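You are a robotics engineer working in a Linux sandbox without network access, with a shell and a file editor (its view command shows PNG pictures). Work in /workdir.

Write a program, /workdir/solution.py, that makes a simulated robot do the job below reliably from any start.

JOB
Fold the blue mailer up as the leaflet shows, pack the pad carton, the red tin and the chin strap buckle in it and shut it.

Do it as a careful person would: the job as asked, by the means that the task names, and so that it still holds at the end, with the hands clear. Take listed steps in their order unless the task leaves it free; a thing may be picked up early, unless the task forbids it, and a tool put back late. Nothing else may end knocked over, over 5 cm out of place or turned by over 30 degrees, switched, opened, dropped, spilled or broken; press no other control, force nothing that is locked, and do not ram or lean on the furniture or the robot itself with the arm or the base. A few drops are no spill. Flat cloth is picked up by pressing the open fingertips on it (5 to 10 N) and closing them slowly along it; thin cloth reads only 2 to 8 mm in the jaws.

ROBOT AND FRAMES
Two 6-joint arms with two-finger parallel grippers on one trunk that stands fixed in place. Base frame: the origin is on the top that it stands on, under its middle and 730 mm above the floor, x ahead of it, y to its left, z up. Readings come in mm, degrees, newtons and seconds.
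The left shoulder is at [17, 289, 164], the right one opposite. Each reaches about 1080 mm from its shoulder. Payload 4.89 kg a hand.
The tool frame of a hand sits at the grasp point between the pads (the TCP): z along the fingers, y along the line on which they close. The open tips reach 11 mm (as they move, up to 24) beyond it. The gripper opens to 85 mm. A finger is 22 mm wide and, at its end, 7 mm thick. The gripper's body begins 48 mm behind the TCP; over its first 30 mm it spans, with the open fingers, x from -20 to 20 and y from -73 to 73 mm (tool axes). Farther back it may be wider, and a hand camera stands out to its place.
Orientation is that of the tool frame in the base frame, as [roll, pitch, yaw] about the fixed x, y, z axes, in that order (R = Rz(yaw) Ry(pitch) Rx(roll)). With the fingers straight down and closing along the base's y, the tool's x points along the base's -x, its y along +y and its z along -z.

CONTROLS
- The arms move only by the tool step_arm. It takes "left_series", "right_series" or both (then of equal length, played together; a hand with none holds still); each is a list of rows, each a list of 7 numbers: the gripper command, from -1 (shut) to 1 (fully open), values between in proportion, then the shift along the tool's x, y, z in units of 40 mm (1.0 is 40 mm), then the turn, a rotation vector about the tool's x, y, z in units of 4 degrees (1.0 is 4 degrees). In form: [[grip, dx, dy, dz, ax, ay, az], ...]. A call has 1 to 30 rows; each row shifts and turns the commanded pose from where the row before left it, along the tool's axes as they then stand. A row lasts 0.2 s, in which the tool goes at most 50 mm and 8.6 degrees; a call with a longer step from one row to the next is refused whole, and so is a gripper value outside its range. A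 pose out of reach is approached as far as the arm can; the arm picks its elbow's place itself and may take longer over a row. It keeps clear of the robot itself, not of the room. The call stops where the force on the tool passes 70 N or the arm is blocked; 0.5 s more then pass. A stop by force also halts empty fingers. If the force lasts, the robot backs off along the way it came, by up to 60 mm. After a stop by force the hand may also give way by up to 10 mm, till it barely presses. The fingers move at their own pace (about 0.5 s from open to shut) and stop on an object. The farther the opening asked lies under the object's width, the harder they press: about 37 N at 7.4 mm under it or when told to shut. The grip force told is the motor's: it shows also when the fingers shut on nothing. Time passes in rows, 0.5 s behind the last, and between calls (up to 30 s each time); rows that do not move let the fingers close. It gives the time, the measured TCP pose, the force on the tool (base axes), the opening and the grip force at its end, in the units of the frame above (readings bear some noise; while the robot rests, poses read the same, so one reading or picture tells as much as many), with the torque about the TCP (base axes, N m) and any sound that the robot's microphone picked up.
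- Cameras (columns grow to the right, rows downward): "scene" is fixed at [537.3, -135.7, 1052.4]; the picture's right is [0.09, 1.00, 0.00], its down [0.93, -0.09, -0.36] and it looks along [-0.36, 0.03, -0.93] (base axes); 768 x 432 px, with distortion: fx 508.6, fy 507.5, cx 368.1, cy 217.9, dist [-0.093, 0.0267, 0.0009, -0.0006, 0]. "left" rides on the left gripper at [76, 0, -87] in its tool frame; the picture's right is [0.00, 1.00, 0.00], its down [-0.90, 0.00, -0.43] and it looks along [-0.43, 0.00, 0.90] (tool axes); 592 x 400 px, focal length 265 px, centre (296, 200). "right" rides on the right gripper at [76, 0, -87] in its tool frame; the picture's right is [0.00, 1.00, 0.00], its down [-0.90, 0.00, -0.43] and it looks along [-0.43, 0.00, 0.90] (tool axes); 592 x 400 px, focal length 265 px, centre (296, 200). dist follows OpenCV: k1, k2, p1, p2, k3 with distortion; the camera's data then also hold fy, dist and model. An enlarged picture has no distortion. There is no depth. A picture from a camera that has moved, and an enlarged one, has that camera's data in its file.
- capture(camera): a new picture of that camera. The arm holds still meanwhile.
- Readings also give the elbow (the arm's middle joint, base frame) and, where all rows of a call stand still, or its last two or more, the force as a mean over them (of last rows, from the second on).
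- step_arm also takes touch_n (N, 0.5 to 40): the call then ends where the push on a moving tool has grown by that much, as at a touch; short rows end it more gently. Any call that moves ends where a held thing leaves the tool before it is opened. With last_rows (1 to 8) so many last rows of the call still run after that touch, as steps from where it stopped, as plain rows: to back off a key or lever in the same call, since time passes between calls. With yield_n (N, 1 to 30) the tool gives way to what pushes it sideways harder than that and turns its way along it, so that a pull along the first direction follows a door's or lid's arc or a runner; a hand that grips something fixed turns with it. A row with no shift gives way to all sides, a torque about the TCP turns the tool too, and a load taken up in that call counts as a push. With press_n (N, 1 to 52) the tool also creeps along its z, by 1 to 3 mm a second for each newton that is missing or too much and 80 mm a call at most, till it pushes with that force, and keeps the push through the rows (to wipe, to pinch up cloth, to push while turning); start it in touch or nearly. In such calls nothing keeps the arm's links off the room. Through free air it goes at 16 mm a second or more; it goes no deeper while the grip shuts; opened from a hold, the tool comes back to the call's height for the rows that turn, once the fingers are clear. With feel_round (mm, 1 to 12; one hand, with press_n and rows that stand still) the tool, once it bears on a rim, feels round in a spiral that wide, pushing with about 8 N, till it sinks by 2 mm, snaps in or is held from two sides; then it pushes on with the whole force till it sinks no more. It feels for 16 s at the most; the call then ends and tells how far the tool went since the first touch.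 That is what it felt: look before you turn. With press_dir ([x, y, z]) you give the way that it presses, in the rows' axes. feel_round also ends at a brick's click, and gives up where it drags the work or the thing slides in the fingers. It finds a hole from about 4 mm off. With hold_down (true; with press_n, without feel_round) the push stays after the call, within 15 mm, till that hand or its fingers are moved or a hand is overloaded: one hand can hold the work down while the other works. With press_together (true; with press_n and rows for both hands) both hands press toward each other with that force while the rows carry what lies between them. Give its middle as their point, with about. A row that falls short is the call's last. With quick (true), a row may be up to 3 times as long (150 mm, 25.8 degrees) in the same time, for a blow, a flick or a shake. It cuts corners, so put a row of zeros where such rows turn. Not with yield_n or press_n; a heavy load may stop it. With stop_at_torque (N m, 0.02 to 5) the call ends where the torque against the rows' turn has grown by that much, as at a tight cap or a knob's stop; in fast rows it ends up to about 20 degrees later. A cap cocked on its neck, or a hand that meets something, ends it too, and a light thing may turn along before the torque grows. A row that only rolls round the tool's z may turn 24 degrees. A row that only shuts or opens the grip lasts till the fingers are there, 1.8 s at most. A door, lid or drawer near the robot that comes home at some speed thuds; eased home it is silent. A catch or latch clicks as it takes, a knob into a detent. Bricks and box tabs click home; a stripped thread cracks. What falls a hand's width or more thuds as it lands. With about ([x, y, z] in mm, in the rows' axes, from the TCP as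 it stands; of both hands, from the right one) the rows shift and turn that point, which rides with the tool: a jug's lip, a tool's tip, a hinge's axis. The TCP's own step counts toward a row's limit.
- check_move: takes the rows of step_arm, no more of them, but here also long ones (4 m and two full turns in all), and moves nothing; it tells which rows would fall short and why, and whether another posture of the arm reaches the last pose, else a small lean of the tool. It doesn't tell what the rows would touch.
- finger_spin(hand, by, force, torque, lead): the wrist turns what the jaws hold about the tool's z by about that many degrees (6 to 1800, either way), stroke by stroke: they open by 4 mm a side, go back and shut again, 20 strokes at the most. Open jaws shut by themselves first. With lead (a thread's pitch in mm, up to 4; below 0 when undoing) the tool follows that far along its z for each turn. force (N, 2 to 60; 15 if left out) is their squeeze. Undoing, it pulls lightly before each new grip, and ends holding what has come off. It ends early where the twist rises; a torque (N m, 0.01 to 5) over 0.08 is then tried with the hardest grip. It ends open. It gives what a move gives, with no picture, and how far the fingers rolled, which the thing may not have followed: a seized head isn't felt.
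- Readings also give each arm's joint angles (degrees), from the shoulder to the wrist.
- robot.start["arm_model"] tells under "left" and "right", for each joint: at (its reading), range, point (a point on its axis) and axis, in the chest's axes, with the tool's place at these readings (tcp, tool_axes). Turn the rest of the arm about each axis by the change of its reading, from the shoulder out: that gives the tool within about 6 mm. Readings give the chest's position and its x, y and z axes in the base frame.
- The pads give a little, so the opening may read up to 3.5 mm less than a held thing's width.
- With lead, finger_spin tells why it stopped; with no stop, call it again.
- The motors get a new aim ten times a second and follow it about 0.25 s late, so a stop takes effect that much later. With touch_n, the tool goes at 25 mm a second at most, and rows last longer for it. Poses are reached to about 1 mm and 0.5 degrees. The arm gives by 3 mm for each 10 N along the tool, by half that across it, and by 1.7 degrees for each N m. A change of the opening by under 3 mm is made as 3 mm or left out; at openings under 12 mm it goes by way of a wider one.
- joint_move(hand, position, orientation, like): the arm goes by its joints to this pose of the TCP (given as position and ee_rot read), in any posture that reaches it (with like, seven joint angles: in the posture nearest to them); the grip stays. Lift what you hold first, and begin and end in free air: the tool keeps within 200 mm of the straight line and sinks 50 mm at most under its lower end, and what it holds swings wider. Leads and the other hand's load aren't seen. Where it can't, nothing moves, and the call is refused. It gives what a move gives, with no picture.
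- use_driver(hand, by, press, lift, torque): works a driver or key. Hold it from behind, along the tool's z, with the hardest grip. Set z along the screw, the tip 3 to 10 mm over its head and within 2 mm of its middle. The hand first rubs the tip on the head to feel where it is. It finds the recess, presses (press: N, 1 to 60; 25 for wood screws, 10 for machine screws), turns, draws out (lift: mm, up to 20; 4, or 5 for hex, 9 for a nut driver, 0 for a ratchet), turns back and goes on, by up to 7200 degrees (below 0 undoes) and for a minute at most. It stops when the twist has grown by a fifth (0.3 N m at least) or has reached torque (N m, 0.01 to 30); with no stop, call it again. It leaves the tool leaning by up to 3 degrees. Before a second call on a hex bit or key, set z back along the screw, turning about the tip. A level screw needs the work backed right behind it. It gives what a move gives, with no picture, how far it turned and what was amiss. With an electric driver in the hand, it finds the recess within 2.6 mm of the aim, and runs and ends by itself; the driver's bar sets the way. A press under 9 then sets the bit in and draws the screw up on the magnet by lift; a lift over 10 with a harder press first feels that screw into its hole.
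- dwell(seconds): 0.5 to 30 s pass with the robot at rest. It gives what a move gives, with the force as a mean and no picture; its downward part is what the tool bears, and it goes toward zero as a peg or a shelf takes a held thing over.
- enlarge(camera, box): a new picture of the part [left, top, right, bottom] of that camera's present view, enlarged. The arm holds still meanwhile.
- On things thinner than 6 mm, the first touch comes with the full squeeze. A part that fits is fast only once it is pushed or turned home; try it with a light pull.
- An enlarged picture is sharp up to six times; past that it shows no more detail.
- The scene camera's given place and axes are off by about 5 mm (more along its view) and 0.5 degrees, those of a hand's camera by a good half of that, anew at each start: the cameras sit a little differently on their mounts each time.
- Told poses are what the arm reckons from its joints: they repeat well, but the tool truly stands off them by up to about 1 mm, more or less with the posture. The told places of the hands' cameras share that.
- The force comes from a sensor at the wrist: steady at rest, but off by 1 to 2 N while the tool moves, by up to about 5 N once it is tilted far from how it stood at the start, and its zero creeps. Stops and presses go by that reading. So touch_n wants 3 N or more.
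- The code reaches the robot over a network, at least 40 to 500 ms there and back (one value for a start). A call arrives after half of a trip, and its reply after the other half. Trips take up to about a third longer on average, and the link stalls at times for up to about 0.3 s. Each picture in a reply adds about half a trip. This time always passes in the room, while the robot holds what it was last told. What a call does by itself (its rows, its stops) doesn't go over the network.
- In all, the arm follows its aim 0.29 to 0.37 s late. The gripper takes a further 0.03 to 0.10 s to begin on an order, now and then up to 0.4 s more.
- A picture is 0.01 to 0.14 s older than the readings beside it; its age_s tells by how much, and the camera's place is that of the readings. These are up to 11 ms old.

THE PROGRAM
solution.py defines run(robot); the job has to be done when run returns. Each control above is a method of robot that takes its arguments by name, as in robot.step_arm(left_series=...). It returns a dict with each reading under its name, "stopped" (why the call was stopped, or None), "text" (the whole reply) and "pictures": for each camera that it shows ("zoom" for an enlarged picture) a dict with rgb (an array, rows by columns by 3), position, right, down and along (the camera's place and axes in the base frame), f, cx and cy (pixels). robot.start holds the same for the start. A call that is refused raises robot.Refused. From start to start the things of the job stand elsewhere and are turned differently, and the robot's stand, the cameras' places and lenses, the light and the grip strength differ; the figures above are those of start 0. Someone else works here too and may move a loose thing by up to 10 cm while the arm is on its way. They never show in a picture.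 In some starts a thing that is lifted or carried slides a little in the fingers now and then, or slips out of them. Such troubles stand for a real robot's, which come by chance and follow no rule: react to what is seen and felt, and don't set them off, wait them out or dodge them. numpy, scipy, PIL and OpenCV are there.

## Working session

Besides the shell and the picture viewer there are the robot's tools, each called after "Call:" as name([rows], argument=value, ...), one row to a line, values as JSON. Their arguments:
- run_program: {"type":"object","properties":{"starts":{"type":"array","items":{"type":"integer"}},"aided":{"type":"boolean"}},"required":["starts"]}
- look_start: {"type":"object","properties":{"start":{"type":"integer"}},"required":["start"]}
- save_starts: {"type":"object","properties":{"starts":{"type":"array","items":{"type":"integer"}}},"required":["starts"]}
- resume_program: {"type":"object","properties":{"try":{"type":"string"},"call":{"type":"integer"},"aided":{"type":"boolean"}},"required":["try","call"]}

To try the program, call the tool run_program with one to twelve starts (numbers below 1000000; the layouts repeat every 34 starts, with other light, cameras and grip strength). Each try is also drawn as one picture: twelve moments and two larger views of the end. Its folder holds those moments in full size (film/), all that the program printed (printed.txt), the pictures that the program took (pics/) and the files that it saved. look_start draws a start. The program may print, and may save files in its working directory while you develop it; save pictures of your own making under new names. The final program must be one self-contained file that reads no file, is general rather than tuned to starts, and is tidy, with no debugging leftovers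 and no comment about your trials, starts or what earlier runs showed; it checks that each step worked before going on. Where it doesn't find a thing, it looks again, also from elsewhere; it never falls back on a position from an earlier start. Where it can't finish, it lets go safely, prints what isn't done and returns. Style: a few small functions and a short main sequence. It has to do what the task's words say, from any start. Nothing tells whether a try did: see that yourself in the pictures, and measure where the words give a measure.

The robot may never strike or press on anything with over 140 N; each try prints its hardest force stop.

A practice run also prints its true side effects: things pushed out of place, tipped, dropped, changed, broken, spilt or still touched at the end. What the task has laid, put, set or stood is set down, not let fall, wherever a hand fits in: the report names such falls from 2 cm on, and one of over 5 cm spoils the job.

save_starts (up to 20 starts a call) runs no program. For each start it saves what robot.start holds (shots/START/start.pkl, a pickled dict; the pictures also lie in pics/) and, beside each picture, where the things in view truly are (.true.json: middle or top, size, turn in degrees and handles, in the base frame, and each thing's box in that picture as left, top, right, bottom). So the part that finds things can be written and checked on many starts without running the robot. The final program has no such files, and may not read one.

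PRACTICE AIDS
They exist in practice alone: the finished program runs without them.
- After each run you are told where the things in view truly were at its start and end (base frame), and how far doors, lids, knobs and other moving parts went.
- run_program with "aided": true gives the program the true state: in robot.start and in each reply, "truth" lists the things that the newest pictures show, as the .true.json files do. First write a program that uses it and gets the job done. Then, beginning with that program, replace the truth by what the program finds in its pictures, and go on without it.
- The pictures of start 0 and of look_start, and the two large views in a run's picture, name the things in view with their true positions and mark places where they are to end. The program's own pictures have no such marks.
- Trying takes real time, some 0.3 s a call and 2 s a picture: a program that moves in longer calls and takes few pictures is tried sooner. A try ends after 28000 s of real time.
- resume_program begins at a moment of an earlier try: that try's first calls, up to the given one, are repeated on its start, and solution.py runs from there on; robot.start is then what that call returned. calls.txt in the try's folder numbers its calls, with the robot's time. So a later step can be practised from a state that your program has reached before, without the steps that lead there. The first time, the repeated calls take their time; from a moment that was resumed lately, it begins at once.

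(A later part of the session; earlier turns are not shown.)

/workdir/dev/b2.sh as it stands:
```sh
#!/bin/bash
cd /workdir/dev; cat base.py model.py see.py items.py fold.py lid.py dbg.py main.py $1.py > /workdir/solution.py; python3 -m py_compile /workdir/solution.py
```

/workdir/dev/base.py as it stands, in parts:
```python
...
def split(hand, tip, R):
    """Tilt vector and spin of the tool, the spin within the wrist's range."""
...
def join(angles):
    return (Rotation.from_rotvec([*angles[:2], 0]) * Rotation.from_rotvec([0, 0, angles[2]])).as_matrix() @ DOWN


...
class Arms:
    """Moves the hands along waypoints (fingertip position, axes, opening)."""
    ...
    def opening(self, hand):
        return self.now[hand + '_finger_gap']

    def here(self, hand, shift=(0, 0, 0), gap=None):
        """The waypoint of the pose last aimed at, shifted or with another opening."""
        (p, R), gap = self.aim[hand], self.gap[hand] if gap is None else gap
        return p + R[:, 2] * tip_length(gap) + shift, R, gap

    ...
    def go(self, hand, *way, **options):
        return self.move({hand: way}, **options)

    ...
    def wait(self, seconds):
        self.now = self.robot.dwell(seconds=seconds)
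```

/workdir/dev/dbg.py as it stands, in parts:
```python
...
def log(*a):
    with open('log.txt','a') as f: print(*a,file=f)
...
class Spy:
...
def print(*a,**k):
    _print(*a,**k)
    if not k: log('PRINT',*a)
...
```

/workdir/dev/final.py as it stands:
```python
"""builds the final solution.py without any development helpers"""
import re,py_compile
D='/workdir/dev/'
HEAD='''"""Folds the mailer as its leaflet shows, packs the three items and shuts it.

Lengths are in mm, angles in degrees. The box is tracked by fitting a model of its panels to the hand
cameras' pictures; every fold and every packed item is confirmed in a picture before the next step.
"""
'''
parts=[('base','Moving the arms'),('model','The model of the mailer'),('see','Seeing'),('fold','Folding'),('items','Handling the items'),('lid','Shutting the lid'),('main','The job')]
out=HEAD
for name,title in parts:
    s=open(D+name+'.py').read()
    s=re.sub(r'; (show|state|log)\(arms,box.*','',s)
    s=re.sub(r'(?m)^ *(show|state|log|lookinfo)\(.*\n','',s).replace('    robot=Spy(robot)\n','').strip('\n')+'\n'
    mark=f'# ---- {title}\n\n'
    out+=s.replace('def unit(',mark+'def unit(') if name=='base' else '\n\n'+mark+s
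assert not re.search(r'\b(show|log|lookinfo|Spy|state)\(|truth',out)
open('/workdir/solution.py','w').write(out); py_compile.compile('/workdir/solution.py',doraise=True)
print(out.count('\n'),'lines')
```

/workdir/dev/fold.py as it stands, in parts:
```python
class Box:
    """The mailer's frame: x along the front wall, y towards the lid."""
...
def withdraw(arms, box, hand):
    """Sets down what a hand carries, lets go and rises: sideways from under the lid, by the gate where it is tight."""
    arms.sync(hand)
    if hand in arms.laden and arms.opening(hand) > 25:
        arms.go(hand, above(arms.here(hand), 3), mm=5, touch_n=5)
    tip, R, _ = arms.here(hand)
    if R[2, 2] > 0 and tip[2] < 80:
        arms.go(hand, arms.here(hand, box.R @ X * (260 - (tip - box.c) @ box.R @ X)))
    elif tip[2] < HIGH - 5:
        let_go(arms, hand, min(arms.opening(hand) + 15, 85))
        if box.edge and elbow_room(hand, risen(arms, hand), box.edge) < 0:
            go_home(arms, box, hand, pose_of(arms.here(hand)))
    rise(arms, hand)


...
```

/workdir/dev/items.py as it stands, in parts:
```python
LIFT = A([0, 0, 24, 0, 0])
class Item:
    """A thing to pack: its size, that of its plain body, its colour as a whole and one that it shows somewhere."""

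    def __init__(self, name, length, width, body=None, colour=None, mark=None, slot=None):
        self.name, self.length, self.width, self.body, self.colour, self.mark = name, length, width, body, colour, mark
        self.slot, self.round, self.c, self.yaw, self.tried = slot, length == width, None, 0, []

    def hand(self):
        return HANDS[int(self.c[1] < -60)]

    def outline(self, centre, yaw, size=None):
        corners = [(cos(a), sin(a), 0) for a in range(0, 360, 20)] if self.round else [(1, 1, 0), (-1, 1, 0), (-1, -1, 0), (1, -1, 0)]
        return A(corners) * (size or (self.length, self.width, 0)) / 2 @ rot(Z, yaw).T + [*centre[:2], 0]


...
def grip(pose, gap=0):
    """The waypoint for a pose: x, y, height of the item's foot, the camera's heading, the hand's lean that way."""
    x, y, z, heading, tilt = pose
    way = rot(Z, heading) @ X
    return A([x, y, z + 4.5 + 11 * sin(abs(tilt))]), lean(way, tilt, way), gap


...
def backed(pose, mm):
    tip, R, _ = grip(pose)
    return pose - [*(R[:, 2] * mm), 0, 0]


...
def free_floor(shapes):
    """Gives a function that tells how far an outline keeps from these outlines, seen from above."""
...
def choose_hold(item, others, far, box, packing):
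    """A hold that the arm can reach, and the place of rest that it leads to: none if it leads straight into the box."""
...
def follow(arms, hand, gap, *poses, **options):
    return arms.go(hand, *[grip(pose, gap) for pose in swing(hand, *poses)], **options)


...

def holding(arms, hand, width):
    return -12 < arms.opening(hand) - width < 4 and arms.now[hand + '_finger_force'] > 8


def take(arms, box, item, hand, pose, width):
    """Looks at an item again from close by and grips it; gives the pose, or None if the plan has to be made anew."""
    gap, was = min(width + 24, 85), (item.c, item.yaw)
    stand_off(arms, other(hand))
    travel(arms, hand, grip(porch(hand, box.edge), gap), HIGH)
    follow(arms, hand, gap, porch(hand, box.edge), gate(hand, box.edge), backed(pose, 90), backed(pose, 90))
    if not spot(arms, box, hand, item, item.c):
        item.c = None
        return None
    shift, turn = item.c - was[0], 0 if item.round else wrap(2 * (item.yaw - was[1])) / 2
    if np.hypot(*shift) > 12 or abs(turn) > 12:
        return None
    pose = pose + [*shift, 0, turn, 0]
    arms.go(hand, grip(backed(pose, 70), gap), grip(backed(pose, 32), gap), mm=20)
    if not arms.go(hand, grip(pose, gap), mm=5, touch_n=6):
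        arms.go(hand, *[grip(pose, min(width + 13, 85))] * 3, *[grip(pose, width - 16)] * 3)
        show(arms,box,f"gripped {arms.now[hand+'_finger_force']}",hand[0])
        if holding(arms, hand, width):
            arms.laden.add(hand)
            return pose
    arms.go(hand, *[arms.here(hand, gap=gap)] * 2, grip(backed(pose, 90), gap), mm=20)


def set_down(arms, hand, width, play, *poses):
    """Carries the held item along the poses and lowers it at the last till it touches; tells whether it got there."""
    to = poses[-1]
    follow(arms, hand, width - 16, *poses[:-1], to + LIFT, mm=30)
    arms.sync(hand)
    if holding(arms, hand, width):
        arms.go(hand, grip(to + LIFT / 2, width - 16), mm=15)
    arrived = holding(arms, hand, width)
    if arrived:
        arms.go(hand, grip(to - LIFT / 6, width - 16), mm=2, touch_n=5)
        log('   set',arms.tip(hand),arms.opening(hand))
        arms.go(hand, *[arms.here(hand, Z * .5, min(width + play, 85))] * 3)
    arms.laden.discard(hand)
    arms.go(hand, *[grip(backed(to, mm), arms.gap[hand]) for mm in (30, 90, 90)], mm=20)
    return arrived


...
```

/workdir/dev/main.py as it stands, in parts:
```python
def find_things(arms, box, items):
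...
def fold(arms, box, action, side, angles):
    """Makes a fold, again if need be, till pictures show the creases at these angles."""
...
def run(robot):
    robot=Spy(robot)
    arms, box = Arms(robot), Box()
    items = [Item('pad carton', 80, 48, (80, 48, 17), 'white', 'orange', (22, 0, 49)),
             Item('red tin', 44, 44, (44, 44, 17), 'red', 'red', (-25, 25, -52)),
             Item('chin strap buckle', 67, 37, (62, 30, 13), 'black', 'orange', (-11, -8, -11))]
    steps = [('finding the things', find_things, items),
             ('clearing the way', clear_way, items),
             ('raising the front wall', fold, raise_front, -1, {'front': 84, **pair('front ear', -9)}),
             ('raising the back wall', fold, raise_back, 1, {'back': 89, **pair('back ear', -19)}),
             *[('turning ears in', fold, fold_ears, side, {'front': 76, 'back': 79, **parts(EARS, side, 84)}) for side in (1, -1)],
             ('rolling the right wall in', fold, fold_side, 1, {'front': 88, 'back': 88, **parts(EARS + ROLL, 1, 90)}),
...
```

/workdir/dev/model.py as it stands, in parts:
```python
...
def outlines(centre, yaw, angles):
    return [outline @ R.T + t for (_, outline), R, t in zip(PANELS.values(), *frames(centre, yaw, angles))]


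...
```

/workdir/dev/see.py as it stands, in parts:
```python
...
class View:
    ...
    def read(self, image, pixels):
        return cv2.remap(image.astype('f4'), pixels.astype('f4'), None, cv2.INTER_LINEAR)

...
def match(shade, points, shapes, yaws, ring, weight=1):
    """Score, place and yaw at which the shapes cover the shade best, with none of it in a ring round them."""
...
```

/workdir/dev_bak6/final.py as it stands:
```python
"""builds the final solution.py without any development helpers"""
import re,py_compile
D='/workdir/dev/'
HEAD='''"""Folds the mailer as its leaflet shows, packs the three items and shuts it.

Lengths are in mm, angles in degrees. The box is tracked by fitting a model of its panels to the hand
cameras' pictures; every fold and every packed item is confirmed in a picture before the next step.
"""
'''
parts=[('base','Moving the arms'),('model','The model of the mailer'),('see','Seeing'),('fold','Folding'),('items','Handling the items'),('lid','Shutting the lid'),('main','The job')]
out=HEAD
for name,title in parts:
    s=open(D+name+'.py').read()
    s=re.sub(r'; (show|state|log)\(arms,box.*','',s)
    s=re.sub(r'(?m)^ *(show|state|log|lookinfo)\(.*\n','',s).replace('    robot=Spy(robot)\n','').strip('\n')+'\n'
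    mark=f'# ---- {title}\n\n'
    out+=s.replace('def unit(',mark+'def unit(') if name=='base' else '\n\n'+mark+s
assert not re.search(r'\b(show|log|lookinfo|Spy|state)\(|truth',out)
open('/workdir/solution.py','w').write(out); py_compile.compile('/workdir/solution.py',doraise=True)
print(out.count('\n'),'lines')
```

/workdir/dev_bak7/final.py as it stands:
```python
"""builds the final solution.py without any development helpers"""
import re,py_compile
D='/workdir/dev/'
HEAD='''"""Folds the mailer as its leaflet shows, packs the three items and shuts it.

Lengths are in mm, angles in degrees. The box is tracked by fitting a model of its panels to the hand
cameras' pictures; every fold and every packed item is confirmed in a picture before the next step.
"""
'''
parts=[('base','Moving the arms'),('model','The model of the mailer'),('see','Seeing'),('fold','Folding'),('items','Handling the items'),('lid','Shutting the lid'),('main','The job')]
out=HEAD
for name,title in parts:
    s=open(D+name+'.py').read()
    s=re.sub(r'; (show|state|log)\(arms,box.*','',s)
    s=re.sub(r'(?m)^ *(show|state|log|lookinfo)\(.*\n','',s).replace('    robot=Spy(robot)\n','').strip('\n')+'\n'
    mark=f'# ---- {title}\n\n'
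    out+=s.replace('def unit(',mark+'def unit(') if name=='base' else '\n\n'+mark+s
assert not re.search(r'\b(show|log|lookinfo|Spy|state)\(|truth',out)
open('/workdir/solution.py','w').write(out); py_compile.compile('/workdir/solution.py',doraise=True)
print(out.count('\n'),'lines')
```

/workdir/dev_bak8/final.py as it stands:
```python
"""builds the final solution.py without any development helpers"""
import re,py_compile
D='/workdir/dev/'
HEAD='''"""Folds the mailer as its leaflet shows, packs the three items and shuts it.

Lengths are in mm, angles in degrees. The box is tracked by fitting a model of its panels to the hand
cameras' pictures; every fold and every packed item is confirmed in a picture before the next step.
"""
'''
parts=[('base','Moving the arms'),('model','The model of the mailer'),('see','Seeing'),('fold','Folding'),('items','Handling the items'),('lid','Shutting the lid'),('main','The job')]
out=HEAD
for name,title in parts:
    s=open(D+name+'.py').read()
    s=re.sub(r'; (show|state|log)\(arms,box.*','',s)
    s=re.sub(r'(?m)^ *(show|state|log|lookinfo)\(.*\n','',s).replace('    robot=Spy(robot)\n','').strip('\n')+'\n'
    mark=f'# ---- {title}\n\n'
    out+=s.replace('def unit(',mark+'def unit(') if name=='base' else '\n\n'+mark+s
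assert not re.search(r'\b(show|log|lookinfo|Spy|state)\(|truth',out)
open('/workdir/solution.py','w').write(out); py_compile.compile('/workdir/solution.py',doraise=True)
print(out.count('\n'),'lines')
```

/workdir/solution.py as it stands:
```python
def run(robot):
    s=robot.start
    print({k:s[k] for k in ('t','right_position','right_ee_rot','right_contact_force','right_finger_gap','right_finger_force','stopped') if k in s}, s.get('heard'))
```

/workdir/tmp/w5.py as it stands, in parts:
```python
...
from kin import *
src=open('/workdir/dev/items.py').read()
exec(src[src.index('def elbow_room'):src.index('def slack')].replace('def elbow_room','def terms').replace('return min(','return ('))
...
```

```bash
cd /workdir && python3 - <<'EOF'
import glob,re,collections
d=collections.defaultdict(list)
for f in sorted(glob.glob('runs/*/log.txt')):
    cur=None
    for l in open(f):
        if l.startswith('hold '): cur=l.strip()
        m=re.match(r'#(\d+) gripped ([\d.]+) .* g([\d.]+) ',l)
        if m and cur and float(m[2])>1:
            w=cur.split(']')[1].split()[0]
            d[cur.split('[')[0][5:]+w].append((float(m[2]),float(m[3])))
for k,v in d.items():
    v.sort(); print(k,len(v)); print(' '.join(f'{a:.0f}:{b}' for a,b in v[::max(1,len(v)//45)]))
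EOF
grep -h "left the tool" runs/06[0-8]*/log.txt runs/058*/log.txt | grep -c .; grep -h "PRINT Interrupted" runs/06[0-6]*/log.txt runs/05*/log.txt | cut -c1-120 | sed 's/row [0-9]*//' | sort | uniq -c
```

```text
pad carton 48 121
20:47.1 20:47.4 21:47.4 21:47.2 21:47.1 21:47.1 22:47.2 23:47.2 24:47.3 24:47.4 24:47.6 26:47.2 26:47.3 27:47.2 27:47.3 27:46.8 29:47.4 29:46.6 30:46.9 30:46.9 30:46.8 30:47.1 30:47.2 30:46.9 31:46.8 32:46.8 33:46.8 33:46.8 33:46.8 33:46.8 34:47.3 34:46.8 35:46.4 35:46.8 35:47.1 35:46.7 35:46.9 36:46.9 36:47.3 36:46.9 36:46.8 36:46.9 37:46.9 38:46.7 39:44.5 39:46.8 39:46.8 39:44.5 39:44.8 40:46.8 40:44.5 40:46.4 41:46.4 41:46.0 41:46.4 41:46.8 41:46.8 42:45.6 43:46.8 44:44.4 44:44.4
red tin 44 122
20:44.0 20:44.1 20:43.9 21:43.6 21:43.9 21:44.4 21:44.5 22:44.1 23:43.7 23:44.0 24:44.0 24:44.0 24:44.0 26:44.1 26:44.0 27:43.9 27:43.9 27:43.9 28:43.9 28:44.0 29:44.0 30:44.4 30:44.0 30:43.6 30:43.6 30:43.9 30:43.7 32:44.0 33:44.4 33:44.0 33:44.0 34:43.9 34:44.0 34:44.1 35:43.9 35:43.9 36:44.4 36:44.1 36:43.9 36:43.5 36:43.9 37:43.9 38:43.9 38:44.5 39:43.6 39:43.5 39:43.9 40:44.0 40:44.0 40:43.5 40:44.0 40:44.0 40:44.0 41:44.4 41:44.0 41:44.0 41:44.0 41:44.4 41:43.9 42:44.0 43:43.9
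chin strap buckle 37 116
19:37.2 20:36.9 20:36.8 21:36.8 21:37.2 22:36.9 22:37.2 23:36.6 24:36.6 24:37.2 26:37.2 26:37.2 26:37.2 26:36.9 27:37.2 28:36.8 28:36.6 29:36.7 30:36.7 30:36.7 30:36.7 30:37.3 31:36.7 31:36.7 33:37.2 33:36.9 34:36.6 34:36.8 34:37.3 34:36.9 35:36.9 35:37.3 35:37.3 36:37.1 36:37.1 36:37.1 36:37.1 37:37.1 38:37.2 39:37.1 39:36.8 39:36.8 39:37.2 39:37.1 39:37.1 40:36.8 40:37.2 40:36.8 40:36.8 40:37.2 41:36.8 41:36.8 41:37.2 41:37.1 41:37.2 43:36.9 43:36.9 44:36.8
pad carton 80 11
20:78.8 34:78.1 34:78.1 37:74.8 37:75.1 39:78.8 39:78.8 41:76.4 41:76.4 41:76.8 41:76.4
chin strap buckle 67 19
20:64.8 21:64.0 21:64.3 23:65.7 27:65.6 28:64.4 29:64.4 30:65.5 33:65.4 33:65.7 33:65.6 33:65.7 34:65.5 34:65.5 36:65.7 36:64.4 38:65.2 41:65.7 41:64.4
56
      6 PRINT Interrupted: a pose is out of reach
      1 PRINT Interrupted: harness mishap
      2 PRINT Interrupted: stopped in  (left hand): the force on the tool passed its limit at 70 N (the readings are from 
      1 PRINT Interrupted: stopped in  (right hand): the force on the tool passed its limit at 70 N (the readings are from
      1 PRINT Interrupted: the side wall has not creased
```

```bash
cd /workdir && cp -r dev dev_bak9 && python3 - <<'EOF'
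p='dev/items.py'; s=open(p).read()
def rep(a,b,n=1):
    global s
    assert s.count(a)==n,(a,s.count(a)); s=s.replace(a,b)
rep('''    """A thing to pack: its size, that of its plain body, its colour as a whole and one that it shows somewhere."""

    def __init__(self, name, length, width, body=None, colour=None, mark=None, slot=None):
        self.name, self.length, self.width, self.body, self.colour, self.mark = name, length, width, body, colour, mark
        self.slot, self.round, self.c, self.yaw, self.tried = slot, length == width, None, 0, []
''','''    """A thing to pack: its size, that of its plain body, its colour as a whole and one that it shows somewhere,
    its slot in the box (x, y, x when pushed aside) and how far under its width the fingers may be told to close."""

    def __init__(self, name, length, width, body=None, colour=None, mark=None, slot=None, squeeze=16):
        self.name, self.length, self.width, self.body, self.colour, self.mark = name, length, width, body, colour, mark
        self.slot, self.squeeze, self.round, self.c, self.yaw, self.tried = slot, squeeze, length == width, None, 0, []
''')
rep('''def holding(arms, hand, width):
    return -12 < arms.opening(hand) - width < 4 and arms.now[hand + '_finger_force'] > 8
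''','''def holding(arms, hand, width):
    return -12 < arms.opening(hand) - width < 4 and arms.squeezing(hand)
''')
rep("*[grip(pose, width - 16)] * 3)","*[grip(pose, width - item.squeeze)] * 3)")
rep('''    to = poses[-1]
    follow(arms, hand, width - 16, *poses''','''    to, gap = poses[-1], arms.gap[hand]
    follow(arms, hand, gap, *poses''')
rep("grip(to + LIFT / 2, width - 16)","grip(to + LIFT / 2, gap)")
rep("grip(to - LIFT / 6, width - 16)","grip(to - LIFT / 6, gap)")
open(p,'w').write(s)
p='dev/base.py'; s=open(p).read()
rep('''    def here(self, hand''','''    def squeezing(self, hand):
        return self.now[hand + '_finger_force'] > 4

    def here(self, hand''')
open(p,'w').write(s)
p='dev/fold.py'; s=open(p).read()
rep("if hand in arms.laden and arms.opening(hand) > 25:","if hand in arms.laden and arms.squeezing(hand):")
open(p,'w').write(s)
p='dev/main.py'; s=open(p).read()
rep("(22, 0, 49)),","(22, 0, 49), squeeze=5),")
open(p,'w').write(s)
EOF
cat > dev/e20.py <<'EOF'

def run(robot):
    robot=Spy(robot); arms,box=Arms(robot),Box()
    item=Item('pad carton', 80, 48, (80, 48, 17), 'white', 'orange', (22, 0, 49), squeeze=3)
    find_things(arms,box,[item]); hand=item.hand()
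    far=free_floor(outlines(box.c,box.yaw,{}))
    pose,width,to=choose_hold(item,[],far,box,True); log(pose,width)
    holding_=holding
    held=take(arms,box,item,hand,pose,width)
    if held is None: log('not held'); return
    o=[]
    for sq in (3,4,5,6):
        arms.go(hand,*[grip(held,min(85,width+12))]*3); arms.go(hand,*[grip(held,width-sq)]*3); arms.wait(1)
        o.append((sq,arms.opening(hand),arms.now[hand+'_finger_force']))
    arms.go(hand,*[grip(held,min(85,width+20))]*3,grip(backed(held,90),min(85,width+20)))
    arms.go(hand,*[arms.here(hand,gap=0)]*5); arms.wait(1)
    print(pose,width,o,'full',arms.now[hand+'_finger_force'])
EOF
dev/b2.sh e20
```

```text
(no output)
```

Call:
run_program(starts=[400,24,232,73])

```text
start 400: the program ran to its end; ended at 86 s after 40 calls; force stops 0; side effects: none; picture: runs/072_start400/film.png
truly, at the start (base frame, mm): blue mailer middle [228.0, 17.0, 2.0], turned 119.0 degrees; pad carton middle [113.0, -259.0, 9.0], turned -159.0 degrees; blue mailer inside top [225.0, 15.0, 3.0], turned 119.0 degrees; red tin middle [191.0, 293.0, 9.0], turned 167.0 degrees; sanding block middle [710.0, 728.0, 185.0], turned -6.0 degrees; blue mailer left front ear middle [359.0, -42.0, 2.0], turned to -0.0 degrees (shut 90.0, open 0.0); left finishing bench drawer middle [671.0, 796.0, 48.0], slid to 0.0 (shut 0.0, open 415.0); blue mailer left inner wall middle [321.0, -153.0, 2.0], turned to 0.0 degrees (shut 90.0, open 0.0); blue mailer left wall top middle [305.0, -123.0, 2.0], turned to 0.0 degrees (shut 90.0, open 0.0); blue mailer left outer wall middle [288.0, -93.0, 2.0], turned to -0.0 degrees (shut 90.0, open 0.0); blue mailer front wall middle [305.0, 59.0, 2.0], turned to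 0.0 degrees (shut 90.0, open 0.0)
truly, at the end (base frame, mm): blue mailer middle [228.0, 17.0, 2.0], turned 119.0 degrees; pad carton middle [119.0, -258.0, 9.0], turned -159.0 degrees; blue mailer inside top [225.0, 15.0, 3.0], turned 119.0 degrees; red tin middle [191.0, 293.0, 9.0], turned 167.0 degrees; chin strap buckle middle [306.0, 219.0, 8.0], turned -142.0 degrees; blue mailer left lid wing middle [125.0, -159.0, 2.0], turned to 0.0 degrees (shut 90.0, open 0.0); blue mailer left back ear middle [207.0, -125.0, 2.0], turned to 0.0 degrees (shut 90.0, open 0.0); blue mailer left inner wall middle [321.0, -153.0, 2.0], turned to 0.0 degrees (shut 90.0, open 0.0); blue mailer left wall top middle [305.0, -123.0, 2.0], turned to 0.0 degrees (shut 90.0, open 0.0); blue mailer left outer wall middle [288.0, -93.0, 2.0], turned to -0.0 degrees (shut 90.0, open 0.0); blue mailer lid middle [75.0, -67.0, 2.0], turned to -0.0 degrees (shut 90.0, open 0.0); blue mailer back wall middle [151.0, -25.0, 2.0], turned to -0.0 degrees (shut 90.0, open 0.0); blue mailer tuck flap middle [3.0, -107.0, 2.0], turned to -0.0 degrees (shut 90.0, open 0.0); blue mailer left front ear middle [359.0, -42.0, 2.0], turned to -0.0 degrees (shut 90.0, open 0.0); blue mailer right lid wing middle [24.0, 25.0, 2.0], turned to 0.0 degrees (shut 90.0, open 0.0); blue mailer front wall middle [305.0, 59.0, 2.0], turned to 0.0 degrees (shut 90.0, open 0.0)
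truly, parts that move: blue mailer left front ear turns from 90 (shut) to 0 (open) degrees: -0 at the start, -0 to -0 on the way, -0 at the end; left finishing bench drawer slides from 0 (shut) to 415 (open) mm: 0 at the start, 0 to 0 on the way, 0 at the end; blue mailer left inner wall turns from 90 (shut) to 0 (open) degrees: 0 at the start, 0 to 0 on the way, 0 at the end; blue mailer left wall top turns from 90 (shut) to 0 (open) degrees: 0 at the start, 0 to 0 on the way, 0 at the end; blue mailer left outer wall turns from 90 (shut) to 0 (open) degrees: -0 at the start, -0 to -0 on the way, -0 at the end; blue mailer front wall turns from 90 (shut) to 0 (open) degrees: 0 at the start, 0 to 0 on the way, 0 at the end; blue mailer right front ear turns from 90 (shut) to 0 (open) degrees: -0 at the start, -0 to -0 on the way, -0 at the end; blue mailer right outer wall turns from 90 (shut) to 0 (open) degrees: -0 at the start, -0 to -0 on the way, -0 at the end
[ 112.  -260.     0.   200.5  -45. ] 48 [(3, 47.7, 7.9), (4, 47.4, 15.2), (5, 47.4, 18.9), (6, 47.4, 22.5)] full 30.1

start 24: the program ran to its end; ended at 88 s after 40 calls; force stops 0; side effects: none; picture: runs/072_start24/film.png
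truly, at the start (base frame, mm): blue mailer middle [262.0, -208.0, 2.0], turned 51.0 degrees; pad carton middle [286.0, -461.0, 9.0], turned 51.0 degrees; blue mailer inside top [259.0, -206.0, 3.0], turned 51.0 degrees; red tin middle [290.0, 193.0, 9.0], turned -86.0 degrees; chin strap buckle middle [234.0, 94.0, 8.0], turned -95.0 degrees; blue mailer right inner wall middle [385.0, -58.0, 2.0], turned to 0.0 degrees (shut 90.0, open 0.0); blue mailer right wall top middle [363.0, -84.0, 2.0], turned to 0.0 degrees (shut 90.0, open 0.0); blue mailer right outer wall middle [341.0, -111.0, 2.0], turned to -0.0 degrees (shut 90.0, open 0.0); blue mailer right front ear middle [402.0, -174.0, 2.0], turned to -0.0 degrees (shut 90.0, open 0.0); blue mailer right back ear middle [268.0, -65.0, 2.0], turned to 0.0 degrees (shut 90.0, open 0.0); blue mailer right lid wing middle [193.0, -16.0, 2.0], turned to 0.0 degrees (shut 90.0, open 0.0); blue mailer front wall middle [330.0, -264.0, 2.0], turned to 0.0 degrees (shut 90.0, open 0.0); blue mailer back wall middle [194.0, -153.0, 2.0], turned to -0.0 degrees (shut 90.0, open 0.0); blue mailer left front ear middle [257.0, -352.0, 2.0], turned to -0.0 degrees (shut 90.0, open 0.0); blue mailer lid middle [127.0, -98.0, 2.0], turned to -0.0 degrees (shut 90.0, open 0.0)
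truly, at the end (base frame, mm): blue mailer middle [262.0, -208.0, 2.0], turned 51.0 degrees; pad carton middle [285.0, -459.0, 9.0], turned 50.0 degrees; blue mailer inside top [259.0, -206.0, 3.0], turned 51.0 degrees; red tin middle [290.0, 193.0, 9.0], turned -86.0 degrees; chin strap buckle middle [234.0, 94.0, 8.0], turned -95.0 degrees; vice screw bar middle [430.0, 378.0, 216.0], turned to -0.0 degrees (shut 0.0, open 200.0); blue mailer left front ear middle [257.0, -352.0, 2.0], turned to -0.0 degrees (shut 90.0, open 0.0); vice jaw middle [430.0, 453.0, 240.0], slid to -0.0 (shut 0.0, open 80.0); blue mailer left wall top middle [161.0, -332.0, 2.0], turned to 0.0 degrees (shut 90.0, open 0.0); blue mailer front wall middle [330.0, -264.0, 2.0], turned to 0.0 degrees (shut 90.0, open 0.0); blue mailer left outer wall middle [183.0, -305.0, 2.0], turned to -0.0 degrees (shut 90.0, open 0.0); blue mailer left inner wall middle [140.0, -359.0, 2.0], turned to 0.0 degrees (shut 90.0, open 0.0); blue mailer left back ear middle [123.0, -243.0, 2.0], turned to 0.0 degrees (shut 90.0, open 0.0); blue mailer right front ear middle [402.0, -174.0, 2.0], turned to -0.0 degrees (shut 90.0, open 0.0); blue mailer back wall middle [194.0, -153.0, 2.0], turned to -0.0 degrees (shut 90.0, open 0.0); blue mailer right outer wall middle [341.0, -111.0, 2.0], turned to -0.0 degrees (shut 90.0, open 0.0)
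truly, parts that move: blue mailer right inner wall turns from 90 (shut) to 0 (open) degrees: 0 at the start, 0 to 0 on the way, 0 at the end; blue mailer right wall top turns from 90 (shut) to 0 (open) degrees: 0 at the start, 0 to 0 on the way, 0 at the end; blue mailer right outer wall turns from 90 (shut) to 0 (open) degrees: -0 at the start, -0 to -0 on the way, -0 at the end; blue mailer right front ear turns from 90 (shut) to 0 (open) degrees: -0 at the start, -0 to -0 on the way, -0 at the end; blue mailer right back ear turns from 90 (shut) to 0 (open) degrees: 0 at the start, 0 to 0 on the way, 0 at the end; blue mailer right lid wing turns from 90 (shut) to 0 (open) degrees: 0 at the start, 0 to 0 on the way, 0 at the end; blue mailer front wall turns from 90 (shut) to 0 (open) degrees: 0 at the start, 0 to 0 on the way, 0 at the end; blue mailer back wall turns from 90 (shut) to 0 (open) degrees: -0 at the start, -0 to -0 on the way, -0 at the end
[ 283. -461.    0.   52.   15.] 48 [(3, 47.7, 5.6), (4, 47.7, 8.9), (5, 47.7, 11.1), (6, 47.7, 11.1)] full 15.9

start 232: the program ran to its end; ended at 97 s after 40 calls; force stops 0; side effects: none; picture: runs/072_start232/film.png
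truly, at the start (base frame, mm): blue mailer middle [302.0, 55.0, 2.0], turned 84.0 degrees; pad carton middle [176.0, -262.0, 9.0], turned 109.0 degrees; blue mailer inside top [298.0, 56.0, 3.0], turned 84.0 degrees; red tin middle [313.0, 329.0, 9.0], turned 176.0 degrees; chin strap buckle middle [124.0, 272.0, 8.0], turned 122.0 degrees; vice screw bar middle [430.0, 528.0, 216.0], turned to -0.0 degrees (shut 0.0, open 200.0); vice jaw middle [430.0, 602.0, 240.0], slid to -0.0 (shut 0.0, open 80.0); blue mailer right inner wall middle [323.0, 248.0, 2.0], turned to 0.0 degrees (shut 90.0, open 0.0); blue mailer front wall middle [389.0, 46.0, 2.0], turned to -0.0 degrees (shut 90.0, open 0.0); blue mailer left front ear middle [375.0, -69.0, 2.0], turned to -0.0 degrees (shut 90.0, open 0.0); blue mailer right wall top middle [320.0, 214.0, 2.0], turned to 0.0 degrees (shut 90.0, open 0.0); blue mailer right outer wall middle [316.0, 180.0, 2.0], turned to -0.0 degrees (shut 90.0, open 0.0); blue mailer right front ear middle [401.0, 160.0, 2.0], turned to -0.0 degrees (shut 90.0, open 0.0); blue mailer left outer wall middle [288.0, -69.0, 2.0], turned to -0.0 degrees (shut 90.0, open 0.0); blue mailer left wall top middle [284.0, -104.0, 2.0], turned to 0.0 degrees (shut 90.0, open 0.0); blue mailer right back ear middle [228.0, 179.0, 2.0], turned to 0.0 degrees (shut 90.0, open 0.0)
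truly, at the end (base frame, mm): blue mailer middle [302.0, 55.0, 2.0], turned 84.0 degrees; pad carton middle [174.0, -257.0, 9.0], turned 109.0 degrees; blue mailer inside top [298.0, 56.0, 3.0], turned 84.0 degrees; red tin middle [313.0, 329.0, 9.0], turned 176.0 degrees; chin strap buckle middle [124.0, 272.0, 8.0], turned 122.0 degrees; blue mailer left inner wall middle [280.0, -138.0, 2.0], turned to 0.0 degrees (shut 90.0, open 0.0); blue mailer left wall top middle [284.0, -104.0, 2.0], turned to 0.0 degrees (shut 90.0, open 0.0); blue mailer left back ear middle [203.0, -49.0, 2.0], turned to 0.0 degrees (shut 90.0, open 0.0); blue mailer left lid wing middle [116.0, -30.0, 2.0], turned to 0.0 degrees (shut 90.0, open 0.0); blue mailer left outer wall middle [288.0, -69.0, 2.0], turned to -0.0 degrees (shut 90.0, open 0.0); vice screw bar middle [430.0, 528.0, 216.0], turned to -0.0 degrees (shut 0.0, open 200.0); blue mailer left front ear middle [375.0, -69.0, 2.0], turned to -0.0 degrees (shut 90.0, open 0.0); vice jaw middle [430.0, 602.0, 240.0], slid to -0.0 (shut 0.0, open 80.0); blue mailer back wall middle [214.0, 65.0, 2.0], turned to -0.0 degrees (shut 90.0, open 0.0); blue mailer right inner wall middle [323.0, 248.0, 2.0], turned to 0.0 degrees (shut 90.0, open 0.0); blue mailer right front ear middle [401.0, 160.0, 2.0], turned to -0.0 degrees (shut 90.0, open 0.0)
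truly, parts that move: vice screw bar turns from 0 (shut) to 200 (open) degrees: -0 at the start, -0 to -0 on the way, -0 at the end; vice jaw slides from 0 (shut) to 80 (open) mm: -0 at the start, -0 to -0 on the way, -0 at the end; blue mailer right inner wall turns from 90 (shut) to 0 (open) degrees: 0 at the start, 0 to 0 on the way, 0 at the end; blue mailer front wall turns from 90 (shut) to 0 (open) degrees: -0 at the start, -0 to -0 on the way, -0 at the end; blue mailer left front ear turns from 90 (shut) to 0 (open) degrees: -0 at the start, -0 to -0 on the way, -0 at the end; blue mailer right wall top turns from 90 (shut) to 0 (open) degrees: 0 at the start, 0 to 0 on the way, 0 at the end; blue mailer right outer wall turns from 90 (shut) to 0 (open) degrees: -0 at the start, -0 to -0 on the way, -0 at the end; blue mailer right front ear turns from 90 (shut) to 0 (open) degrees: -0 at the start, -0 to -0 on the way, -0 at the end
[ 177. -262.    0.  109.   25.] 48 [(3, 47.6, 12.6), (4, 47.2, 16.9), (5, 47.2, 25.7), (6, 46.8, 26.6)] full 31.2

start 73: the program ran to its end; ended at 86 s after 40 calls; force stops 0; side effects: none; picture: runs/072_start73/film.png
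truly, at the start (base frame, mm): blue mailer middle [225.0, 10.0, 2.0], turned 103.0 degrees; pad carton middle [142.0, -269.0, 9.0], turned 165.0 degrees; blue mailer inside top [221.0, 9.0, 3.0], turned 103.0 degrees; red tin middle [64.0, 159.0, 9.0], turned 12.0 degrees; chin strap buckle middle [267.0, 283.0, 8.0], turned -141.0 degrees; vice screw bar middle [380.0, 528.0, 216.0], turned to -0.0 degrees (shut 0.0, open 200.0); vice jaw middle [380.0, 602.0, 240.0], slid to -0.0 (shut 0.0, open 80.0); blue mailer left front ear middle [336.0, -82.0, 2.0], turned to -0.0 degrees (shut 90.0, open 0.0); sanding block middle [710.0, 728.0, 185.0], turned -6.0 degrees; blue mailer front wall middle [311.0, 30.0, 2.0], turned to 0.0 degrees (shut 90.0, open 0.0); blue mailer left wall top middle [261.0, -146.0, 2.0], turned to 0.0 degrees (shut 90.0, open 0.0); blue mailer left inner wall middle [269.0, -179.0, 2.0], turned to 0.0 degrees (shut 90.0, open 0.0); blue mailer left outer wall middle [253.0, -112.0, 2.0], turned to -0.0 degrees (shut 90.0, open 0.0)
truly, at the end (base frame, mm): blue mailer middle [225.0, 10.0, 2.0], turned 103.0 degrees; pad carton middle [144.0, -263.0, 9.0], turned 166.0 degrees; blue mailer inside top [221.0, 9.0, 3.0], turned 103.0 degrees; red tin middle [64.0, 159.0, 9.0], turned 12.0 degrees; chin strap buckle middle [267.0, 283.0, 8.0], turned -141.0 degrees; blue mailer left back ear middle [167.0, -121.0, 2.0], turned to 0.0 degrees (shut 90.0, open 0.0); blue mailer left lid wing middle [79.0, -132.0, 2.0], turned to 0.0 degrees (shut 90.0, open 0.0); blue mailer left inner wall middle [269.0, -179.0, 2.0], turned to 0.0 degrees (shut 90.0, open 0.0); blue mailer left wall top middle [261.0, -146.0, 2.0], turned to 0.0 degrees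 (shut 90.0, open 0.0); blue mailer left outer wall middle [253.0, -112.0, 2.0], turned to -0.0 degrees (shut 90.0, open 0.0); blue mailer back wall middle [139.0, -10.0, 2.0], turned to -0.0 degrees (shut 90.0, open 0.0); blue mailer lid middle [55.0, -29.0, 2.0], turned to -0.0 degrees (shut 90.0, open 0.0); blue mailer left front ear middle [336.0, -82.0, 2.0], turned to -0.0 degrees (shut 90.0, open 0.0); blue mailer tuck flap middle [-25.0, -48.0, 2.0], turned to -0.0 degrees (shut 90.0, open 0.0); vice jaw middle [380.0, 602.0, 240.0], slid to -0.0 (shut 0.0, open 80.0); blue mailer front wall middle [311.0, 30.0, 2.0], turned to 0.0 degrees (shut 90.0, open 0.0)
truly, parts that move: vice screw bar turns from 0 (shut) to 200 (open) degrees: -0 at the start, -0 to -0 on the way, -0 at the end; vice jaw slides from 0 (shut) to 80 (open) mm: -0 at the start, -0 to -0 on the way, -0 at the end; blue mailer left front ear turns from 90 (shut) to 0 (open) degrees: -0 at the start, -0 to -0 on the way, -0 at the end; blue mailer front wall turns from 90 (shut) to 0 (open) degrees: 0 at the start, 0 to 0 on the way, 0 at the end; blue mailer left wall top turns from 90 (shut) to 0 (open) degrees: 0 at the start, 0 to 0 on the way, 0 at the end; blue mailer left inner wall turns from 90 (shut) to 0 (open) degrees: 0 at the start, 0 to 0 on the way, 0 at the end; blue mailer left outer wall turns from 90 (shut) to 0 (open) degrees: -0 at the start, -0 to -0 on the way, -0 at the end; blue mailer right front ear turns from 90 (shut) to 0 (open) degrees: -0 at the start, -0 to -0 on the way, -0 at the end
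[ 143. -270.    0.  436.   25.] 80 [(3, 79.2, 8.1), (4, 78.8, 13.2), (5, 78.8, 20.0), (6, 78.4, 24.3)] full 28.0
```

```bash
cd /workdir && python3 dev/final.py && cp solution.py tmp/final_v3.py
```

```text
1368 lines
```

Call:
run_program(starts=[400,405,24,412,413,414,415,416,417,418,419,420])

```text
start 400: the program ran to its end; ended at 1051 s after 424 calls; force stops 0; side effects: none; picture: runs/073_start400/film.png
truly, at the start (base frame, mm): blue mailer middle [228.0, 17.0, 2.0], turned 119.0 degrees; pad carton middle [113.0, -259.0, 9.0], turned -159.0 degrees; blue mailer inside top [225.0, 15.0, 3.0], turned 119.0 degrees; red tin middle [191.0, 293.0, 9.0], turned 167.0 degrees; sanding block middle [710.0, 728.0, 185.0], turned -6.0 degrees; blue mailer left front ear middle [359.0, -42.0, 2.0], turned to -0.0 degrees (shut 90.0, open 0.0); left finishing bench drawer middle [671.0, 796.0, 48.0], slid to 0.0 (shut 0.0, open 415.0); blue mailer left inner wall middle [321.0, -153.0, 2.0], turned to 0.0 degrees (shut 90.0, open 0.0); blue mailer left wall top middle [305.0, -123.0, 2.0], turned to 0.0 degrees (shut 90.0, open 0.0); blue mailer left outer wall middle [288.0, -93.0, 2.0], turned to -0.0 degrees (shut 90.0, open 0.0); blue mailer front wall middle [305.0, 59.0, 2.0], turned to 0.0 degrees (shut 90.0, open 0.0)
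truly, at the end (base frame, mm): blue mailer middle [260.0, -51.0, 2.0], turned -76.0 degrees; pad carton middle [271.0, -101.0, 12.0], turned 18.0 degrees; blue mailer inside top [264.0, -50.0, 3.0], turned -76.0 degrees; red tin middle [268.0, 8.0, 12.0], turned 37.0 degrees; chin strap buckle middle [250.0, -41.0, 11.0], turned -165.0 degrees; blue mailer right wall top middle [282.0, -139.0, 65.0], turned to 85.9 degrees (shut 90.0, open 0.0); blue mailer right outer wall middle [282.0, -142.0, 33.0], turned to 89.6 degrees (shut 90.0, open 0.0); blue mailer right lid wing middle [281.0, -130.0, 39.0], turned to 90.4 degrees (shut 90.0, open 0.0); blue mailer right inner wall middle [281.0, -135.0, 34.0], turned to 93.5 degrees (shut 90.0, open 0.0); blue mailer right front ear middle [251.0, -146.0, 32.0], turned to 89.5 degrees (shut 90.0, open 0.0); blue mailer lid middle [261.0, -51.0, 62.0], turned to 91.5 degrees (shut 90.0, open 0.0); blue mailer back wall middle [315.0, -38.0, 33.0], turned to 90.9 degrees (shut 90.0, open 0.0); blue mailer left wall top middle [239.0, 37.0, 65.0], turned to 89.1 degrees (shut 90.0, open 0.0); blue mailer tuck flap middle [208.0, -63.0, 32.0], turned to 88.1 degrees (shut 90.0, open 0.0); blue mailer front wall middle [205.0, -64.0, 33.0], turned to 89.3 degrees (shut 90.0, open 0.0); blue mailer left outer wall middle [239.0, 40.0, 33.0], turned to 89.6 degrees (shut 90.0, open 0.0)
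truly, parts that move: blue mailer left front ear turns from 90 (shut) to 0 (open) degrees: -0 at the start, -23.1 to 145 on the way, 89.5 at the end; left finishing bench drawer slides from 0 (shut) to 415 (open) mm: 0 at the start, 0 to 0 on the way, 0 at the end; blue mailer left inner wall turns from 90 (shut) to 0 (open) degrees: 0 at the start, 0 to 108.4 on the way, 90.3 at the end; blue mailer left wall top turns from 90 (shut) to 0 (open) degrees: 0 at the start, -0.7 to 99.5 on the way, 89.1 at the end; blue mailer left outer wall turns from 90 (shut) to 0 (open) degrees: -0 at the start, -0 to 90.4 on the way, 89.6 at the end; blue mailer front wall turns from 90 (shut) to 0 (open) degrees: 0 at the start, 0 to 144.8 on the way, 89.3 at the end; blue mailer right front ear turns from 90 (shut) to 0 (open) degrees: -0 at the start, -23.1 to 143.9 on the way, 89.5 at the end; blue mailer right outer wall turns from 90 (shut) to 0 (open) degrees: -0 at the start, -0 to 90.4 on the way, 89.6 at the end
The mailer is folded, packed and shut.

start 405: the program ran to its end; ended at 993 s after 425 calls; force stops 0; side effects: none; picture: runs/073_start405/film.png
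truly, at the start (base frame, mm): blue mailer middle [280.0, -154.0, 2.0], turned 71.0 degrees; pad carton middle [280.0, -492.0, 9.0], turned -48.0 degrees; blue mailer inside top [276.0, -152.0, 3.0], turned 71.0 degrees; red tin middle [316.0, 119.0, 9.0], turned 178.0 degrees; chin strap buckle middle [149.0, 129.0, 8.0], turned -116.0 degrees; blue mailer right front ear middle [400.0, -74.0, 2.0], turned to -0.0 degrees (shut 90.0, open 0.0); blue mailer right wall top middle [333.0, -3.0, 2.0], turned to 0.0 degrees (shut 90.0, open 0.0); blue mailer right outer wall middle [321.0, -36.0, 2.0], turned to -0.0 degrees (shut 90.0, open 0.0); blue mailer right inner wall middle [344.0, 30.0, 2.0], turned to 0.0 degrees (shut 90.0, open 0.0); blue mailer front wall middle [362.0, -183.0, 2.0], turned to 0.0 degrees (shut 90.0, open 0.0); blue mailer right back ear middle [236.0, -16.0, 2.0], turned to 0.0 degrees (shut 90.0, open 0.0); blue mailer left front ear middle [323.0, -291.0, 2.0], turned to -0.0 degrees (shut 90.0, open 0.0); blue mailer back wall middle [196.0, -124.0, 2.0], turned to -0.0 degrees (shut 90.0, open 0.0); blue mailer right lid wing middle [150.0, 4.0, 2.0], turned to 0.0 degrees (shut 90.0, open 0.0); blue mailer left inner wall middle [215.0, -337.0, 2.0], turned to 0.0 degrees (shut 90.0, open 0.0); blue mailer lid middle [115.0, -96.0, 2.0], turned to -0.0 degrees (shut 90.0, open 0.0)
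truly, at the end (base frame, mm): blue mailer middle [309.0, -50.0, 2.0], turned -76.0 degrees; pad carton middle [320.0, -99.0, 12.0], turned 20.0 degrees; blue mailer inside top [313.0, -49.0, 3.0], turned -76.0 degrees; red tin middle [315.0, 13.0, 12.0], turned 24.0 degrees; chin strap buckle middle [297.0, -40.0, 11.0], turned -162.0 degrees; blue mailer right wall top middle [331.0, -137.0, 65.0], turned to 88.3 degrees (shut 90.0, open 0.0); blue mailer right outer wall middle [331.0, -141.0, 33.0], turned to 89.6 degrees (shut 90.0, open 0.0); blue mailer right lid wing middle [330.0, -129.0, 39.0], turned to 90.8 degrees (shut 90.0, open 0.0); blue mailer right inner wall middle [330.0, -134.0, 34.0], turned to 91.1 degrees (shut 90.0, open 0.0); blue mailer right front ear middle [300.0, -145.0, 32.0], turned to 89.5 degrees (shut 90.0, open 0.0); blue mailer lid middle [309.0, -50.0, 62.0], turned to 91.5 degrees (shut 90.0, open 0.0); blue mailer back wall middle [363.0, -36.0, 33.0], turned to 90.9 degrees (shut 90.0, open 0.0); blue mailer left wall top middle [287.0, 38.0, 65.0], turned to 88.8 degrees (shut 90.0, open 0.0); blue mailer tuck flap middle [257.0, -63.0, 32.0], turned to 88.1 degrees (shut 90.0, open 0.0); blue mailer front wall middle [254.0, -64.0, 33.0], turned to 89.3 degrees (shut 90.0, open 0.0); blue mailer left outer wall middle [286.0, 41.0, 33.0], turned to 89.6 degrees (shut 90.0, open 0.0)
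truly, parts that move: blue mailer right front ear turns from 90 (shut) to 0 (open) degrees: -0 at the start, -26.3 to 144.9 on the way, 89.5 at the end; blue mailer right wall top turns from 90 (shut) to 0 (open) degrees: 0 at the start, 0 to 98.9 on the way, 88.3 at the end; blue mailer right outer wall turns from 90 (shut) to 0 (open) degrees: -0 at the start, -0 to 90.4 on the way, 89.6 at the end; blue mailer right inner wall turns from 90 (shut) to 0 (open) degrees: 0 at the start, 0 to 111.1 on the way, 91.1 at the end; blue mailer front wall turns from 90 (shut) to 0 (open) degrees: 0 at the start, 0 to 146 on the way, 89.3 at the end; blue mailer right back ear turns from 90 (shut) to 0 (open) degrees: 0 at the start, -39.4 to 146.7 on the way, 89.5 at the end; blue mailer left front ear turns from 90 (shut) to 0 (open) degrees: -0 at the start, -26.3 to 144 on the way, 89.5 at the end; blue mailer back wall turns from 90 (shut) to 0 (open) degrees: -0 at the start, -0.4 to 150.9 on the way, 90.9 at the end
The mailer is folded, packed and shut.

start 24: the program ran to its end; ended at 1042 s after 422 calls; force stops 0; side effects: none; picture: runs/073_start24/film.png
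truly, at the start (base frame, mm): blue mailer middle [262.0, -208.0, 2.0], turned 51.0 degrees; pad carton middle [286.0, -461.0, 9.0], turned 51.0 degrees; blue mailer inside top [259.0, -206.0, 3.0], turned 51.0 degrees; red tin middle [290.0, 193.0, 9.0], turned -86.0 degrees; chin strap buckle middle [234.0, 94.0, 8.0], turned -95.0 degrees; blue mailer right inner wall middle [385.0, -58.0, 2.0], turned to 0.0 degrees (shut 90.0, open 0.0); blue mailer right wall top middle [363.0, -84.0, 2.0], turned to 0.0 degrees (shut 90.0, open 0.0); blue mailer right outer wall middle [341.0, -111.0, 2.0], turned to -0.0 degrees (shut 90.0, open 0.0); blue mailer right front ear middle [402.0, -174.0, 2.0], turned to -0.0 degrees (shut 90.0, open 0.0); blue mailer right back ear middle [268.0, -65.0, 2.0], turned to 0.0 degrees (shut 90.0, open 0.0); blue mailer right lid wing middle [193.0, -16.0, 2.0], turned to 0.0 degrees (shut 90.0, open 0.0); blue mailer front wall middle [330.0, -264.0, 2.0], turned to 0.0 degrees (shut 90.0, open 0.0); blue mailer back wall middle [194.0, -153.0, 2.0], turned to -0.0 degrees (shut 90.0, open 0.0); blue mailer left front ear middle [257.0, -352.0, 2.0], turned to -0.0 degrees (shut 90.0, open 0.0); blue mailer lid middle [127.0, -98.0, 2.0], turned to -0.0 degrees (shut 90.0, open 0.0)
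truly, at the end (base frame, mm): blue mailer middle [308.0, -52.0, 2.0], turned -76.0 degrees; pad carton middle [319.0, -103.0, 12.0], turned -164.0 degrees; blue mailer inside top [312.0, -51.0, 3.0], turned -76.0 degrees; red tin middle [319.0, 8.0, 12.0], turned 116.0 degrees; chin strap buckle middle [300.0, -42.0, 11.0], turned -166.0 degrees; vice screw bar middle [430.0, 378.0, 216.0], turned to -0.0 degrees (shut 0.0, open 200.0); vice jaw middle [430.0, 453.0, 240.0], slid to -0.0 (shut 0.0, open 80.0); blue mailer right wall top middle [330.0, -140.0, 65.0], turned to 88.2 degrees (shut 90.0, open 0.0); blue mailer right outer wall middle [330.0, -143.0, 33.0], turned to 89.6 degrees (shut 90.0, open 0.0); blue mailer right lid wing middle [329.0, -131.0, 39.0], turned to 90.9 degrees (shut 90.0, open 0.0); blue mailer right inner wall middle [329.0, -136.0, 34.0], turned to 91.2 degrees (shut 90.0, open 0.0); blue mailer right front ear middle [299.0, -147.0, 32.0], turned to 89.5 degrees (shut 90.0, open 0.0); blue mailer lid middle [309.0, -52.0, 62.0], turned to 91.5 degrees (shut 90.0, open 0.0); blue mailer back wall middle [363.0, -39.0, 33.0], turned to 90.9 degrees (shut 90.0, open 0.0); blue mailer left wall top middle [287.0, 36.0, 65.0], turned to 88.6 degrees (shut 90.0, open 0.0); blue mailer tuck flap middle [256.0, -65.0, 32.0], turned to 88.1 degrees (shut 90.0, open 0.0)
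truly, parts that move: blue mailer right inner wall turns from 90 (shut) to 0 (open) degrees: 0 at the start, 0 to 108.5 on the way, 91.2 at the end; blue mailer right wall top turns from 90 (shut) to 0 (open) degrees: 0 at the start, 0 to 98.8 on the way, 88.2 at the end; blue mailer right outer wall turns from 90 (shut) to 0 (open) degrees: -0 at the start, -0 to 90.4 on the way, 89.6 at the end; blue mailer right front ear turns from 90 (shut) to 0 (open) degrees: -0 at the start, -27.9 to 146.2 on the way, 89.5 at the end; blue mailer right back ear turns from 90 (shut) to 0 (open) degrees: 0 at the start, -44.9 to 145.7 on the way, 89.5 at the end; blue mailer right lid wing turns from 90 (shut) to 0 (open) degrees: 0 at the start, -1.5 to 156.1 on the way, 90.9 at the end; blue mailer front wall turns from 90 (shut) to 0 (open) degrees: 0 at the start, 0 to 146.9 on the way, 89.4 at the end; blue mailer back wall turns from 90 (shut) to 0 (open) degrees: -0 at the start, -0.3 to 152.3 on the way, 90.9 at the end
The mailer is folded, packed and shut.

start 412: the program ran to its end; ended at 1085 s after 459 calls; force stops 0; side effects: none; picture: runs/073_start412/film.png
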